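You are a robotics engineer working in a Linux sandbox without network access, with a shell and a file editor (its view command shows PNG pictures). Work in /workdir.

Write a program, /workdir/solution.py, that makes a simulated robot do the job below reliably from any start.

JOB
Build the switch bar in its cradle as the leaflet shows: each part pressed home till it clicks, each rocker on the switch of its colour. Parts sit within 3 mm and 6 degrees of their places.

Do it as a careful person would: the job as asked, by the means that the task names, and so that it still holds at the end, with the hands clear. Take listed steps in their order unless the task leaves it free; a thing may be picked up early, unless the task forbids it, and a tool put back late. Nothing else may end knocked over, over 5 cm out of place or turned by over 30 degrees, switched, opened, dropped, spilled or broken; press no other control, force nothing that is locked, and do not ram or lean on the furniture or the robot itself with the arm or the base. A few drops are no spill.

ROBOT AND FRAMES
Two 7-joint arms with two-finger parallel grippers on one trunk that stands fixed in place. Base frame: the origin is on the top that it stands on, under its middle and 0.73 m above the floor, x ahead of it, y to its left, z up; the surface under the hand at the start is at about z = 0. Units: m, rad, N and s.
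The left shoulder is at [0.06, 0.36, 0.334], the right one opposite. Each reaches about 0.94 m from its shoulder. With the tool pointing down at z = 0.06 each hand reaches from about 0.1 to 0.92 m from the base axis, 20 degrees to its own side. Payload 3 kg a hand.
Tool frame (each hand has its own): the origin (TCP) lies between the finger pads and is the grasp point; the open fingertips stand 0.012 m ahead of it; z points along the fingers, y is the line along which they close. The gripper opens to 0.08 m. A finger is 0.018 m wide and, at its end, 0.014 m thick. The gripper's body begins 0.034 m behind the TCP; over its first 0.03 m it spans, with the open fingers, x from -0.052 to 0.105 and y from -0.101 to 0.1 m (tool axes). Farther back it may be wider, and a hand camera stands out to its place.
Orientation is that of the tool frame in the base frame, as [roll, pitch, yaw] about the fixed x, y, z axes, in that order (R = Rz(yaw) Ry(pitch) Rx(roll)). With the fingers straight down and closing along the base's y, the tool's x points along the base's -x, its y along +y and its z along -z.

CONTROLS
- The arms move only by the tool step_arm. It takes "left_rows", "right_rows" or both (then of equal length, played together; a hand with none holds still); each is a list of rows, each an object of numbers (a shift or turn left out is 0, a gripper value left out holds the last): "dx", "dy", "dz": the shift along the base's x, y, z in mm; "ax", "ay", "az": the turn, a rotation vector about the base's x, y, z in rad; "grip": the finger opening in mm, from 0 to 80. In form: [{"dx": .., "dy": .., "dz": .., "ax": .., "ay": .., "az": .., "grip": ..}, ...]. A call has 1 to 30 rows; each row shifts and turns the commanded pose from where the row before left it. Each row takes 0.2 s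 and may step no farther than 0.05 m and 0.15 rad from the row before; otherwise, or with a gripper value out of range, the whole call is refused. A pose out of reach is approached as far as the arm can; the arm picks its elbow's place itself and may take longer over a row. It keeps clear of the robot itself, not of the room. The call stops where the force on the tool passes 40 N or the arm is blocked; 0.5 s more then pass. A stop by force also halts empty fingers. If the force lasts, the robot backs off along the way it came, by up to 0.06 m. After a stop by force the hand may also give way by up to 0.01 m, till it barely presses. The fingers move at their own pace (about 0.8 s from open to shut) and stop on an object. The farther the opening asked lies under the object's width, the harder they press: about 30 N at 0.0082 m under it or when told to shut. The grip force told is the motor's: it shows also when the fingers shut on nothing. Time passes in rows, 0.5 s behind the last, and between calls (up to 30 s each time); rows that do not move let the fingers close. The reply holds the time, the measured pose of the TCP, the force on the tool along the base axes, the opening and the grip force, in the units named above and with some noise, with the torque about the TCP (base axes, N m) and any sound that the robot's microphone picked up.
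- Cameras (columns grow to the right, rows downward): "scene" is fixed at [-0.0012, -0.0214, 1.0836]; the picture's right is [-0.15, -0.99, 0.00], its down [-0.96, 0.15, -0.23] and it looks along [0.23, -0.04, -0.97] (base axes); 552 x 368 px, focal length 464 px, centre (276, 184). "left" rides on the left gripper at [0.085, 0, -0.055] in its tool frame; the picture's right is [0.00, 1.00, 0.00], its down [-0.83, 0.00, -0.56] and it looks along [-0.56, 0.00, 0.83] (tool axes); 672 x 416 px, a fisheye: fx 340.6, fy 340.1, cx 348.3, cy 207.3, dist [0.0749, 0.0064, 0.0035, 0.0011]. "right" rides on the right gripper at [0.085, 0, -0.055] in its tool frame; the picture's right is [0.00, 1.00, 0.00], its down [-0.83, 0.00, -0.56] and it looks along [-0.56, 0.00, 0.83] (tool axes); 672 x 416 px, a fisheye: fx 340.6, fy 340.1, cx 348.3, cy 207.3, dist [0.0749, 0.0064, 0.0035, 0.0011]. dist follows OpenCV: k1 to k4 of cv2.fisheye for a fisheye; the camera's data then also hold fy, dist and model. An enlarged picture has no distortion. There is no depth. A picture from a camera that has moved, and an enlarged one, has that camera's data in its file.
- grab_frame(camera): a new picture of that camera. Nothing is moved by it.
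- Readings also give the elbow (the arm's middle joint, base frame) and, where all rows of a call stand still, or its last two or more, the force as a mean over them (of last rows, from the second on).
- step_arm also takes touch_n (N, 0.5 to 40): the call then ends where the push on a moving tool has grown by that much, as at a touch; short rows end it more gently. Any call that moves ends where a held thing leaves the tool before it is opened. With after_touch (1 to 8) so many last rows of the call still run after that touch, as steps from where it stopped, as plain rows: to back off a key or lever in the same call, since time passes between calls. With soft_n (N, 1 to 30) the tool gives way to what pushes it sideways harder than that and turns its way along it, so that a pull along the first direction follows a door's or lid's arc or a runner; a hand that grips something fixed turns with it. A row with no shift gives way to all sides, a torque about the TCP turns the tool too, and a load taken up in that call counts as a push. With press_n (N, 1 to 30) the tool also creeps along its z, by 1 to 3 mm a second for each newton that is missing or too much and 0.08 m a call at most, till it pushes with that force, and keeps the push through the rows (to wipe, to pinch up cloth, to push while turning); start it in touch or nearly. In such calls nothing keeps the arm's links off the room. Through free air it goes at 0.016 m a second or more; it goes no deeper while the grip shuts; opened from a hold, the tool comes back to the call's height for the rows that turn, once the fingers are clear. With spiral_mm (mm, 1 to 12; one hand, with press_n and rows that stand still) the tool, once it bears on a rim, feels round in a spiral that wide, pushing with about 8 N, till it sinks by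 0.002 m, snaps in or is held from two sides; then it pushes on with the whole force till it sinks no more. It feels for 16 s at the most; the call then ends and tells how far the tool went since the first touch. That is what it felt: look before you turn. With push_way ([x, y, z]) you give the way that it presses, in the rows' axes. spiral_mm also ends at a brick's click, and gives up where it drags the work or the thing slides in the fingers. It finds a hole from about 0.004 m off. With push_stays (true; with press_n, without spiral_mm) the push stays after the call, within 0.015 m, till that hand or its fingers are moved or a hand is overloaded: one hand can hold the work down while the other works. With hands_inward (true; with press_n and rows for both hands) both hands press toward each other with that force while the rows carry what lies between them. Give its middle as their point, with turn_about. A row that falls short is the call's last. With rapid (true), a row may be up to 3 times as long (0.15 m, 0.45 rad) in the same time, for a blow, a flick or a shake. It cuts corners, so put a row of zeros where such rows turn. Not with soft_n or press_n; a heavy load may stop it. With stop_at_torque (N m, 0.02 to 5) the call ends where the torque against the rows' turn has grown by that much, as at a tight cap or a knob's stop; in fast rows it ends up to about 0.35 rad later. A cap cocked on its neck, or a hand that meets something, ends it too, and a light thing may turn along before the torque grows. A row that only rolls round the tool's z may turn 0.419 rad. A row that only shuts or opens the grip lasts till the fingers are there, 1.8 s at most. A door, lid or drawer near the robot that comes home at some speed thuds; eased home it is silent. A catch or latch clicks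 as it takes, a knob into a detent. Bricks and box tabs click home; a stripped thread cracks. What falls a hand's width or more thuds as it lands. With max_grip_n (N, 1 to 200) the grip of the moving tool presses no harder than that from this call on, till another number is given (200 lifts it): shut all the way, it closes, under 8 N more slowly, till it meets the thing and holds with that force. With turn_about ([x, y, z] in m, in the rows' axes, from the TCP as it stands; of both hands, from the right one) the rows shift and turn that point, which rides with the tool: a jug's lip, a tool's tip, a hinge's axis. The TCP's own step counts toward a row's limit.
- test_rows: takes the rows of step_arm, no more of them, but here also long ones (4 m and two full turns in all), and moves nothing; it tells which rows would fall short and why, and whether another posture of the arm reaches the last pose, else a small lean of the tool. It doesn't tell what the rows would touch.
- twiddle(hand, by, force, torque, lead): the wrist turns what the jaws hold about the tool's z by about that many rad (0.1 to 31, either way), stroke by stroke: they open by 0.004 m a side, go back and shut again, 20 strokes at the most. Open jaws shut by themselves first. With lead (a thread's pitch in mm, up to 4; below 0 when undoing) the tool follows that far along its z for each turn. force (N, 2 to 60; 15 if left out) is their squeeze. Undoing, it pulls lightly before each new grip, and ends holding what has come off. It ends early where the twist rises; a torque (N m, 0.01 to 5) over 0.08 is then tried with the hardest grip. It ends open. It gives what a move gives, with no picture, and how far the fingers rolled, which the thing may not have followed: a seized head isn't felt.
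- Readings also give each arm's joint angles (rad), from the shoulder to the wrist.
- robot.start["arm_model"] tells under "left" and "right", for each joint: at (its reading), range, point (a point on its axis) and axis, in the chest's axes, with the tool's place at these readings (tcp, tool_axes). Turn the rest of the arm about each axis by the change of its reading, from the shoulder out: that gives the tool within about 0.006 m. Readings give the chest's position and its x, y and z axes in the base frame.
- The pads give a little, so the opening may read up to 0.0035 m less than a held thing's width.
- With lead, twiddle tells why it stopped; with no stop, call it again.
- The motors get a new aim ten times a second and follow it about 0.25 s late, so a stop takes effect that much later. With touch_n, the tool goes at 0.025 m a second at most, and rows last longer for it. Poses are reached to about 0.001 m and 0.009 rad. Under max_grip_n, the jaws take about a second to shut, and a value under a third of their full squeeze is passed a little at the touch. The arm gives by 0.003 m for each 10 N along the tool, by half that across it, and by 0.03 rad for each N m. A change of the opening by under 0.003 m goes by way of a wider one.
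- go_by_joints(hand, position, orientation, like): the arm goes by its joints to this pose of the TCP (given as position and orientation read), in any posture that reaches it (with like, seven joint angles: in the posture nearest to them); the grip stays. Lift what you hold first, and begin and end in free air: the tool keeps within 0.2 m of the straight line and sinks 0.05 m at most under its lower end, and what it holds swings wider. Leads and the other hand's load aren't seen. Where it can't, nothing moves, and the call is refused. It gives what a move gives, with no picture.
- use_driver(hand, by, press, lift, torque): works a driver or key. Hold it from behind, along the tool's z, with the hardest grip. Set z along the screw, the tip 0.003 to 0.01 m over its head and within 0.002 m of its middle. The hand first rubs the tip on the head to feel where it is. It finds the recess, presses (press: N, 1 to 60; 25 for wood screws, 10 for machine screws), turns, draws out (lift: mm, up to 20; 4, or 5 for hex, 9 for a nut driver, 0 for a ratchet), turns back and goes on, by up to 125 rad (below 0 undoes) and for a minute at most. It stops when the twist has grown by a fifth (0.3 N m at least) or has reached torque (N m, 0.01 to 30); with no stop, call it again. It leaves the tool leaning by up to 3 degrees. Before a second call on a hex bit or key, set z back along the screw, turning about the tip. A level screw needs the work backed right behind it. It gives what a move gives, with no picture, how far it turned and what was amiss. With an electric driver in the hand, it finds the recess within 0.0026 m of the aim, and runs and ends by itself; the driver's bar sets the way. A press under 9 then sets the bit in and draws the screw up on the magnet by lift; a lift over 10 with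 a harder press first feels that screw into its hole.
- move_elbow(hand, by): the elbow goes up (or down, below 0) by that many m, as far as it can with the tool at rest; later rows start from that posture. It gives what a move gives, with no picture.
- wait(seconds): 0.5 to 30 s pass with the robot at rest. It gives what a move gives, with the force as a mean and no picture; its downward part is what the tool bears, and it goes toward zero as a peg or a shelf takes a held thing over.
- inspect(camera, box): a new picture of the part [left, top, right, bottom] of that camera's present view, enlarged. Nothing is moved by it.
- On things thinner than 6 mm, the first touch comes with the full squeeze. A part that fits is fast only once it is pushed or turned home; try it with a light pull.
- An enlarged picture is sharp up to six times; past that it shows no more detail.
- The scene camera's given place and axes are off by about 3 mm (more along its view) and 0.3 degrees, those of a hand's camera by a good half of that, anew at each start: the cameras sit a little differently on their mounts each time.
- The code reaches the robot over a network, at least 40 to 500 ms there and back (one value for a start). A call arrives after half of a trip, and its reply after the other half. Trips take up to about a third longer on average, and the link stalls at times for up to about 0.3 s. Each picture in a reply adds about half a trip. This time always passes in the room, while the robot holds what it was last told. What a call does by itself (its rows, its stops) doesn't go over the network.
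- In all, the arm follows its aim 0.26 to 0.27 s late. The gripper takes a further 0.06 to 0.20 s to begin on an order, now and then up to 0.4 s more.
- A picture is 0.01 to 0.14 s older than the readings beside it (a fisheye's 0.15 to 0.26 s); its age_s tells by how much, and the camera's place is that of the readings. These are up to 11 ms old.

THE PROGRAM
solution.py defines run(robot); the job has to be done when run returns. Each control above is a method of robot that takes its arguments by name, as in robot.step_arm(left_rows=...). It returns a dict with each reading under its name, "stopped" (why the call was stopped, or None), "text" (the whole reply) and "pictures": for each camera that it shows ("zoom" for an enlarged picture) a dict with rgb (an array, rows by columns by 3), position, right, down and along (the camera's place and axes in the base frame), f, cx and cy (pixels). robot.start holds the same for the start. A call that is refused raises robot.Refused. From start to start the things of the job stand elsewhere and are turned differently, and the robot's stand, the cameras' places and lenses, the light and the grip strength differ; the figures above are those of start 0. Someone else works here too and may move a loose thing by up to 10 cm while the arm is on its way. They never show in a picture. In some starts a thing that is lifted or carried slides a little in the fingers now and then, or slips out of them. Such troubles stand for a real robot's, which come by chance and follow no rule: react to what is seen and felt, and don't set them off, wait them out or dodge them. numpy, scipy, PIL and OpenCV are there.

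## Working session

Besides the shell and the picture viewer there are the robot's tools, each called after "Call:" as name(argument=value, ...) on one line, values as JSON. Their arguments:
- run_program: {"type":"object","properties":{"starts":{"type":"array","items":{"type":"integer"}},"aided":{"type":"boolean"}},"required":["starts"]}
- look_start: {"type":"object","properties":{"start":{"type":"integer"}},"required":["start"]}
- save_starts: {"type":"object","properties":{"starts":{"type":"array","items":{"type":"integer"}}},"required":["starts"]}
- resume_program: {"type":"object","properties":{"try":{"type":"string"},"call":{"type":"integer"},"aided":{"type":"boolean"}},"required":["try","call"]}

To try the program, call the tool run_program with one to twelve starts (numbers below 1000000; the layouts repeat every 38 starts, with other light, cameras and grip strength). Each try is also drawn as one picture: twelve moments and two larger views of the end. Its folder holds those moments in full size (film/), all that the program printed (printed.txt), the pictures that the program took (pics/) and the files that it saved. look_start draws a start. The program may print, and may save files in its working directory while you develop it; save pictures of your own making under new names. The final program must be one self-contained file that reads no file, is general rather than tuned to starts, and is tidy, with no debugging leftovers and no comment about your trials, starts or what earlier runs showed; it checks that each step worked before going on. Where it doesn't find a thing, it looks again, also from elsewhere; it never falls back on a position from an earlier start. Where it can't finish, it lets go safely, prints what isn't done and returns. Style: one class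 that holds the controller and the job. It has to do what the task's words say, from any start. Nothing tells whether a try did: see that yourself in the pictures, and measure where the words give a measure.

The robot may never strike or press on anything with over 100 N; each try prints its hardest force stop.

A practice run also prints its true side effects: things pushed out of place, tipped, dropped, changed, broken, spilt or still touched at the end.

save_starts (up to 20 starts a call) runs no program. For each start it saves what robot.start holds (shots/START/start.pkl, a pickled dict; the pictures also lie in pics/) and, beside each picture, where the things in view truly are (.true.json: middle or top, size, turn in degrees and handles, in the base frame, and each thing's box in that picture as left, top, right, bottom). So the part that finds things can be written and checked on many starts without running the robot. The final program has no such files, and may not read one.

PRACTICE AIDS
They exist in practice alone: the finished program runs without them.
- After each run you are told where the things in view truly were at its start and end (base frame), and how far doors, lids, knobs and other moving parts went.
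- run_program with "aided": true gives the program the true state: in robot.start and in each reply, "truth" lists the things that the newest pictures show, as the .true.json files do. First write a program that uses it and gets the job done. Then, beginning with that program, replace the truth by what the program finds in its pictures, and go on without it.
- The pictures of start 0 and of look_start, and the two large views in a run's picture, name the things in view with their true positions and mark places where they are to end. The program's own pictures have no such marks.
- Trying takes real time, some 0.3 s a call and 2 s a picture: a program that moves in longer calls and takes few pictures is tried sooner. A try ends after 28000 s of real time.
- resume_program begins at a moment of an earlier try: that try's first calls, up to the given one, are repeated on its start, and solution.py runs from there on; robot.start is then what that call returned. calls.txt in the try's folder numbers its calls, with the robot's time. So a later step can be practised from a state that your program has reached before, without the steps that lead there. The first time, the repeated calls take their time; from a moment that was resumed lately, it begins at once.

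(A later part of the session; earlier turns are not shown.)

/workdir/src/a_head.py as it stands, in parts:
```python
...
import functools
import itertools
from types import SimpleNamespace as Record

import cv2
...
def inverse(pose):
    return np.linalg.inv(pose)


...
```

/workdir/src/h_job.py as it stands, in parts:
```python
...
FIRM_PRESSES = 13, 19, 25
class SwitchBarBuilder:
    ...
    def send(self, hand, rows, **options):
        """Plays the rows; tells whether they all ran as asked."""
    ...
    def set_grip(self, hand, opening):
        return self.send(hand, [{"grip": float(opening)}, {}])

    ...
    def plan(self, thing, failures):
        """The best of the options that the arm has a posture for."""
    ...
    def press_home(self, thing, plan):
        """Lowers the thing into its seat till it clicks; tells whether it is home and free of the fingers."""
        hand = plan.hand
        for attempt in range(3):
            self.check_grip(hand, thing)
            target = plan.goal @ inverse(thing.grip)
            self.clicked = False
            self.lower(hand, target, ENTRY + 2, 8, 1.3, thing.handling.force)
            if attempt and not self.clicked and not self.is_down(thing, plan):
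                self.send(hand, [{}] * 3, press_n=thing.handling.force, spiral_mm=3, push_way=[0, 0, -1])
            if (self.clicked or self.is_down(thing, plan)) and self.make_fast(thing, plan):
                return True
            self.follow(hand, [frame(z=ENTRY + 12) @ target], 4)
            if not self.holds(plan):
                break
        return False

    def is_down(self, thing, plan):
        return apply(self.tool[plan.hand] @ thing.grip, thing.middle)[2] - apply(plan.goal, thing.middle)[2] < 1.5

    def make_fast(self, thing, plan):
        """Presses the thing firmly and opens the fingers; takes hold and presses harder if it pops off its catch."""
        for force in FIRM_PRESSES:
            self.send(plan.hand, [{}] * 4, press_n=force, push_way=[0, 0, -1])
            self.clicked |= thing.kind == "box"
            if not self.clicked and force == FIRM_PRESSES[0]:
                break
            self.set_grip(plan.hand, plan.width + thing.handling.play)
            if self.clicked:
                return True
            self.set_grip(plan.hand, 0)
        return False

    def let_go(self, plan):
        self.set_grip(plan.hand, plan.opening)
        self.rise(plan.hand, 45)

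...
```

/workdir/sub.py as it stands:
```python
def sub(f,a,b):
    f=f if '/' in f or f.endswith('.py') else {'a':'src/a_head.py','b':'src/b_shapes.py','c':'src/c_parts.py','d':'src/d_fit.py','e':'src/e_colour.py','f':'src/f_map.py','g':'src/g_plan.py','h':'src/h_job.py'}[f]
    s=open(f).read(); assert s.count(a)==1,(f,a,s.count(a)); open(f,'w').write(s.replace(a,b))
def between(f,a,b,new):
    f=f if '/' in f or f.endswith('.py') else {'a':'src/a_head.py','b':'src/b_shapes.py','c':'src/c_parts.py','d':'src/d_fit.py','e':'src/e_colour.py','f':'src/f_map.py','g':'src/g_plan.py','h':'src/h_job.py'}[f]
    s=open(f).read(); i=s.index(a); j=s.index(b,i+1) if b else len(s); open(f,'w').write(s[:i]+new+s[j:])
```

```bash
cd /workdir; python - <<'E'
from sub import *
sub('a','import itertools\n','import itertools\nimport re\n')
between('h','    def make_fast','    def let_go','''    def make_fast(self, thing, plan):
        """Presses the thing firmly and opens the fingers; takes hold and presses harder if it pops off its catch."""
        for force in FIRM_PRESSES:
            if not self.clicked and not self.is_down(thing, plan):
                break
            self.send(plan.hand, [{}] * 4, press_n=force, push_way=[0, 0, -1])
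            self.clicked |= thing.kind == "box"
            if self.clicked:
                self.set_grip(plan.hand, plan.width + thing.handling.play)
                if self.clicked:
                    return True
                self.set_grip(plan.hand, 0)
                thing.grip = inverse(self.tool[plan.hand]) @ plan.goal
        return False

''')
sub('h','''            if (self.clicked or self.is_down(thing, plan)) and self.make_fast(thing, plan):
''','''            if self.make_fast(thing, plan):
''')
E
grep -n "def press_home" -A45 src/h_job.py; sed -n '/== blue switch/,/== dimmer/p' runs/034_start14/log.txt | cut -c1-260
```

```text
456:    def press_home(self, thing, plan):
457-        """Lowers the thing into its seat till it clicks; tells whether it is home and free of the fingers."""
458-        hand = plan.hand
459-        for attempt in range(3):
460-            self.check_grip(hand, thing)
461-            target = plan.goal @ inverse(thing.grip)
462-            self.clicked = False
463-            self.lower(hand, target, ENTRY + 2, 8, 1.3, thing.handling.force)
464-            if attempt and not self.clicked and not self.is_down(thing, plan):
465-                self.send(hand, [{}] * 3, press_n=thing.handling.force, spiral_mm=3, push_way=[0, 0, -1])
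466-            if self.make_fast(thing, plan):
467-                return True
468-            self.follow(hand, [frame(z=ENTRY + 12) @ target], 4)
469-            if not self.holds(plan):
470-                break
471-        return False
472-
473-    def is_down(self, thing, plan):
474-        return apply(self.tool[plan.hand] @ thing.grip, thing.middle)[2] - apply(plan.goal, thing.middle)[2] < 1.5
475-
476-    def make_fast(self, thing, plan):
477-        """Presses the thing firmly and opens the fingers; takes hold and presses harder if it pops off its catch."""
478-        for force in FIRM_PRESSES:
479-            if not self.clicked and not self.is_down(thing, plan):
480-                break
481-            self.send(plan.hand, [{}] * 4, press_n=force, push_way=[0, 0, -1])
482-            self.clicked |= thing.kind == "box"
483-            if self.clicked:
484-                self.set_grip(plan.hand, plan.width + thing.handling.play)
485-                if self.clicked:
486-                    return True
487-                self.set_grip(plan.hand, 0)
488-                thing.grip = inverse(self.tool[plan.hand]) @ plan.goal
489-        return False
490-
491-    def let_go(self, plan):
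492-        self.set_grip(plan.hand, plan.opening)
493-        self.rise(plan.hand, 45)
494-
495-    def set_down(self, thing, plan, places):
496-        """Sets the held thing down on the first of the places that it gets to, or else straight under the hand."""
497-        hand, thing.pose = plan.hand, None
498-        for place in places:
499-            tool = place @ inverse(thing.grip)
500-            if not self.holds(plan) or self.travel(hand, frame(z=ENTRY + 12) @ tool, thing, then=[tool]):
501-                break
== blue switch t 377.2
 plan t=377.2 left seats=True cost 1 strain 1 pitch 0 roll 0 w36 open 48 at [236.2 103.    0. ] tests 0 cpu 1
   ! 389.2 ["left hand out of reach, approached as far as the arm can: row 1 (row 1: the arm would meet the robot's body; short by 0.007 m and 0.087 rad)"]
  ## EVENT reach
 plan t=389.2 left seats=True cost 9 strain 1 pitch 0 roll 0 w36 open 48 at [236.2 103.    0. ] tests 0 cpu 2
   test left 19 1 [236.2 103.   23.3] (row 2: the arm would meet the robot's body; short by 0.001  | alt
   test left 21 1 [236.2 103.   23.3] (row 16: the arm would meet the robot's body; short by 0.001 | alt
   test left 1 1 [238.3  96.9 340. ] (row 1: the arm would meet the robot's body; short by 0.271  | alt
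   test left 1 4 [238.3  96.9 250. ] (row 1: the arm would meet the robot's body; short by 0.181  | alt
   test left 1 7 [238.3  96.9 170. ] (row 1: the arm would meet the robot's body; short by 0.101  | alt
   test left 1 6 [238.3  96.9 110. ] (row 1: the arm would meet the robot's body; short by 0.041  | alt
  ## EVENT JOINTS?
   q [-0.838, 1.073, 1.381, 2.819, -1.573, 1.04, -2.239]
   test left 1 1 [238.3  96.9 340. ] (row 1: the arm would meet the robot's body; short by 0.271  | alt
   test left 1 4 [238.3  96.9 250. ] (row 1: the arm would meet the robot's body; short by 0.181  | alt
   test left 1 7 [238.3  96.9 170. ] (row 1: the arm would meet the robot's body; short by 0.101  | alt
   test left 1 6 [238.3  96.9 110. ] (row 1: the arm would meet the robot's body; short by 0.041  | alt
  ## EVENT JOINTS?
   q [-0.838, 1.073, 1.381, 2.819, -1.573, 1.04, -2.239]
 plan t=389.2 left seats=False cost 16 strain 1 pitch 8 roll 0 w22 open 34 at [236.2 103.    0. ] tests 0 cpu 2
  ## EVENT reloc
   test left 11 1 [236.2 103.   24.4] (row 2: the arm would meet the robot's body; short by 0.001  | alt
   test left 13 1 [236.2 103.   24.4] (row 5: the arm would meet the robot's body; short by 0.001  | alt
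   test left 1 1 [238.3  96.9 340. ] (row 1: the arm would meet the robot's body; short by 0.271  | alt
   test left 1 4 [238.3  96.9 250. ] (row 1: the arm would meet the robot's body; short by 0.181  | alt
   test left 1 7 [238.3  96.9 170. ] (row 1: the arm would meet the robot's body; short by 0.101  | alt
   test left 1 6 [238.3  96.9 110. ] (row 1: the arm would meet the robot's body; short by 0.041  | alt
  ## EVENT JOINTS?
   q [-0.838, 1.073, 1.381, 2.819, -1.573, 1.04, -2.239]
   test left 1 1 [238.3  96.9 340. ] (row 1: the arm would meet the robot's body; short by 0.271  | alt
   test left 1 4 [238.3  96.9 250. ] (row 1: the arm would meet the robot's body; short by 0.181  | alt
   test left 1 7 [238.3  96.9 170. ] (row 1: the arm would meet the robot's body; short by 0.101  | alt
   test left 1 6 [238.3  96.9 110. ] (row 1: the arm would meet the robot's body; short by 0.041  | alt
  ## EVENT JOINTS?
   q [-0.838, 1.073, 1.381, 2.819, -1.573, 1.04, -2.239]
 plan t=389.2 left seats=True cost 18 strain 1 pitch 16 roll 0 w36 open 48 at [236.2 103.    0. ] tests 0 cpu 2
   test left 20 1 [236.2 103.   25.3] (row 2: the arm would meet the robot's body; short by 0.0 m  | alt
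   test left 21 1 [236.2 103.   25.3] (row 5: the arm would meet the robot's body; short by 0.001  | alt
   test left 1 1 [238.3  96.9 340. ] (row 1: the arm would meet the robot's body; short by 0.271  | alt
   test left 1 4 [238.3  96.9 250. ] (row 1: the arm would meet the robot's body; short by 0.181  | alt
   test left 1 7 [238.3  96.9 170. ] (row 1: the arm would meet the robot's body; short by 0.101  | alt
   test left 1 6 [238.3  96.9 110. ] (row 1: the arm would meet the robot's body; short by 0.041  | alt
  ## EVENT JOINTS?
   q [-0.838, 1.073, 1.381, 2.819, -1.573, 1.04, -2.239]
   test left 1 1 [238.3  96.9 340. ] (row 1: the arm would meet the robot's body; short by 0.271  | alt
   test left 1 4 [238.3  96.9 250. ] (row 1: the arm would meet the robot's body; short by 0.181  | alt
   test left 1 7 [238.3  96.9 170. ] (row 1: the arm would meet the robot's body; short by 0.101  | alt
   test left 1 6 [238.3  96.9 110. ] (row 1: the arm would meet the robot's body; short by 0.041  | alt
  ## EVENT JOINTS?
   q [-0.838, 1.073, 1.381, 2.819, -1.573, 1.04, -2.239]
 plan t=389.2 left seats=False cost 22 strain 1 pitch 8 roll 0 w22 open 48 at [236.2 103.    0. ] tests 0 cpu 4
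  ## EVENT reloc
   test left 21 1 [236.2 103.   24.4] (row 2: the arm would meet the robot's body; short by 0.0 m  | alt
   test left 21 1 [236.2 103.   24.4] (row 18: the arm would meet the robot's body; short by 0.0 m | alt
   test left 1 1 [238.3  96.9 340. ] (row 1: the arm would meet the robot's body; short by 0.271  | alt
   test left 1 4 [238.3  96.9 250. ] (row 1: the arm would meet the robot's body; short by 0.181  | alt
   test left 1 7 [238.3  96.9 170. ] (row 1: the arm would meet the robot's body; short by 0.101  | alt
   test left 1 6 [238.3  96.9 110. ] (row 1: the arm would meet the robot's body; short by 0.041  | alt
  ## EVENT JOINTS?
   q [-0.838, 1.073, 1.381, 2.819, -1.573, 1.04, -2.239]
   test left 1 1 [238.3  96.9 340. ] (row 1: the arm would meet the robot's body; short by 0.271  | alt
   test left 1 4 [238.3  96.9 250. ] (row 1: the arm would meet the robot's body; short by 0.181  | alt
   test left 1 7 [238.3  96.9 170. ] (row 1: the arm would meet the robot's body; short by 0.101  | alt
   test left 1 6 [238.3  96.9 110. ] (row 1: the arm would meet the robot's body; short by 0.041  | alt
  ## EVENT JOINTS?
   q [-0.838, 1.073, 1.381, 2.819, -1.573, 1.04, -2.239]
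 plan t=389.2 left seats=False cost 22 strain 1 pitch 0 roll 0 w36 open 64 at [236.2 103.    0. ] tests 0 cpu 4
  ## EVENT reloc
   test left 5 1 [236.2 103.   23.3] (row 2: the arm would meet the robot's body; short by 0.003  | alt
   test left 7 1 [236.2 103.   23.3] (row 5: the arm would meet the robot's body; short by 0.001  | alt
   test left 1 1 [238.3  96.9 340. ] (row 1: the arm would meet the robot's body; short by 0.271  | alt
   test left 1 4 [238.3  96.9 250. ] (row 1: the arm would meet the robot's body; short by 0.181  | alt
   test left 1 7 [238.3  96.9 170. ] (row 1: the arm would meet the robot's body; short by 0.101  | alt
   test left 1 6 [238.3  96.9 110. ] (row 1: the arm would meet the robot's body; short by 0.041  | alt
  ## EVENT JOINTS?
   q [-0.838, 1.073, 1.381, 2.819, -1.573, 1.04, -2.239]
   test left 1 1 [238.3  96.9 340. ] (row 1: the arm would meet the robot's body; short by 0.271  | alt
   test left 1 4 [238.3  96.9 250. ] (row 1: the arm would meet the robot's body; short by 0.181  | alt
   test left 1 7 [238.3  96.9 170. ] (row 1: the arm would meet the robot's body; short by 0.101  | alt
   test left 1 6 [238.3  96.9 110. ] (row 1: the arm would meet the robot's body; short by 0.041  | alt
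  ## EVENT JOINTS?
   q [-0.838, 1.073, 1.381, 2.819, -1.573, 1.04, -2.239]
 plan t=389.2 left seats=False cost 22 strain 1 pitch 0 roll 0 w22 open 48 at [236.2 103.    0. ] tests 0 cpu 4
  ## EVENT reloc
   test left 8 1 [236.2 103.   23.3] (row 2: the arm would meet the robot's body; short by 0.001  | alt
   test left 10 1 [236.2 103.   23.3] (row 7: the arm would meet the robot's body; short by 0.001  | alt
   test left 1 1 [238.3  96.9 340. ] (row 1: the arm would meet the robot's body; short by 0.271  | alt
   test left 1 4 [238.3  96.9 250. ] (row 1: the arm would meet the robot's body; short by 0.181  | alt
   test left 1 7 [238.3  96.9 170. ] (row 1: the arm would meet the robot's body; short by 0.101  | alt
   test left 1 6 [238.3  96.9 110. ] (row 1: the arm would meet the robot's body; short by 0.041  | alt
  ## EVENT JOINTS?
   q [-0.838, 1.073, 1.381, 2.819, -1.573, 1.04, -2.239]
   test left 1 1 [238.3  96.9 340. ] (row 1: the arm would meet the robot's body; short by 0.271  | alt
   test left 1 4 [238.3  96.9 250. ] (row 1: the arm would meet the robot's body; short by 0.181  | alt
   test left 1 7 [238.3  96.9 170. ] (row 1: the arm would meet the robot's body; short by 0.101  | alt
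   test left 1 6 [238.3  96.9 110. ] (row 1: the arm would meet the robot's body; short by 0.041  | alt
  ## EVENT JOINTS?
   q [-0.838, 1.073, 1.381, 2.819, -1.573, 1.04, -2.239]
 plan t=389.2 left seats=False cost 22 strain 1 pitch 0 roll 0 w36 open 64 at [236.2 103.    0. ] tests 0 cpu 4
  ## EVENT reloc
   test left 17 1 [236.2 103.   23.3] (row 2: the arm would meet the robot's body; short by 0.001  | alt
   test left 19 1 [236.2 103.   23.3] (row 16: the arm would meet the robot's body; short by 0.001 | alt
   test left 1 1 [238.3  96.9 340. ] (row 1: the arm would meet the robot's body; short by 0.271  | alt
   test left 1 4 [238.3  96.9 250. ] (row 1: the arm would meet the robot's body; short by 0.181  | alt
   test left 1 7 [238.3  96.9 170. ] (row 1: the arm would meet the robot's body; short by 0.101  | alt
   test left 1 6 [238.3  96.9 110. ] (row 1: the arm would meet the robot's body; short by 0.041  | alt
  ## EVENT JOINTS?
   q [-0.838, 1.073, 1.381, 2.819, -1.573, 1.04, -2.239]
   test left 1 1 [238.3  96.9 340. ] (row 1: the arm would meet the robot's body; short by 0.271  | alt
   test left 1 4 [238.3  96.9 250. ] (row 1: the arm would meet the robot's body; short by 0.181  | alt
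   test left 1 7 [238.3  96.9 170. ] (row 1: the arm would meet the robot's body; short by 0.101  | alt
   test left 1 6 [238.3  96.9 110. ] (row 1: the arm would meet the robot's body; short by 0.041  | alt
  ## EVENT JOINTS?
   q [-0.838, 1.073, 1.381, 2.819, -1.573, 1.04, -2.239]
 plan t=389.2 left seats=False cost 24 strain 1 pitch 0 roll 0 w22 open 34 at [236.2 103.    0. ] tests 0 cpu 7
  ## EVENT reloc
   test left 21 1 [236.2 103.   23.3] (row 4: the arm would meet the robot's body; short by 0.0 m  | alt
   test left 21 1 [236.2 103.   23.3] (row 17: the arm would meet the robot's body; short by 0.001 | alt
   test left 1 1 [238.3  96.9 340. ] (row 1: the arm would meet the robot's body; short by 0.271  | alt
   test left 1 4 [238.3  96.9 250. ] (row 1: the arm would meet the robot's body; short by 0.181  | alt
   test left 1 7 [238.3  96.9 170. ] (row 1: the arm would meet the robot's body; short by 0.101  | alt
   test left 1 6 [238.3  96.9 110. ] (row 1: the arm would meet the robot's body; short by 0.041  | alt
  ## EVENT JOINTS?
   q [-0.838, 1.073, 1.381, 2.819, -1.573, 1.04, -2.239]
   test left 1 1 [238.3  96.9 340. ] (row 1: the arm would meet the robot's body; short by 0.271  | alt
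   test left 1 4 [238.3  96.9 250. ] (row 1: the arm would meet the robot's body; short by 0.181  | alt
   test left 1 7 [238.3  96.9 170. ] (row 1: the arm would meet the robot's body; short by 0.101  | alt
   test left 1 6 [238.3  96.9 110. ] (row 1: the arm would meet the robot's body; short by 0.041  | alt
  ## EVENT JOINTS?
   q [-0.838, 1.073, 1.381, 2.819, -1.573, 1.04, -2.239]
 plan t=389.2 left seats=True cost 26 strain 1 pitch -16 roll 0 w36 open 48 at [236.2 103.    0. ] tests 0 cpu 8
   elbow 475 -> 631 (636) 2s [-0.36, 0.257, 1.216, 2.787, -0.548, 0.616, -2.878]
 hover v39 True [ 0.4 -0.1  0.   0.   0.   0.1]
 take True w 34.9 [-0.4 -0.2 -0.6  0.1 -0.4  0.1]
 grip v40 [ 0.   0.   0.7 -0.1  0.4  0. ] bias [ 0.5 -0.  -0.6  0.   1.4 -0. ] agree 0.73
 slid v41 [-0.1  0.   0.2  0.  -0.4  0. ] w 34.9
    {'touch_n': 5} 6 True [-0.6  0.8 15.5  0.2  0.4  0. ] F [1.1, -0.5, -1.3] 
   ! 490.6 ['heard: snap']
    {'touch_n': 16} 20 False [ 0.9  0.7 -0.2  0.   0.2  0. ] F [0.1, 1.7, 1.1] click
    {'press_n': 13} 4 True [ 1.   0.7 -0.3  0.3  0.   0.1] F [-0.1, 2.2, 13.7] click
 home True
 bar v42 [1.25, 0.2, -0.19] 0.90
== dimmer t 499.0
```

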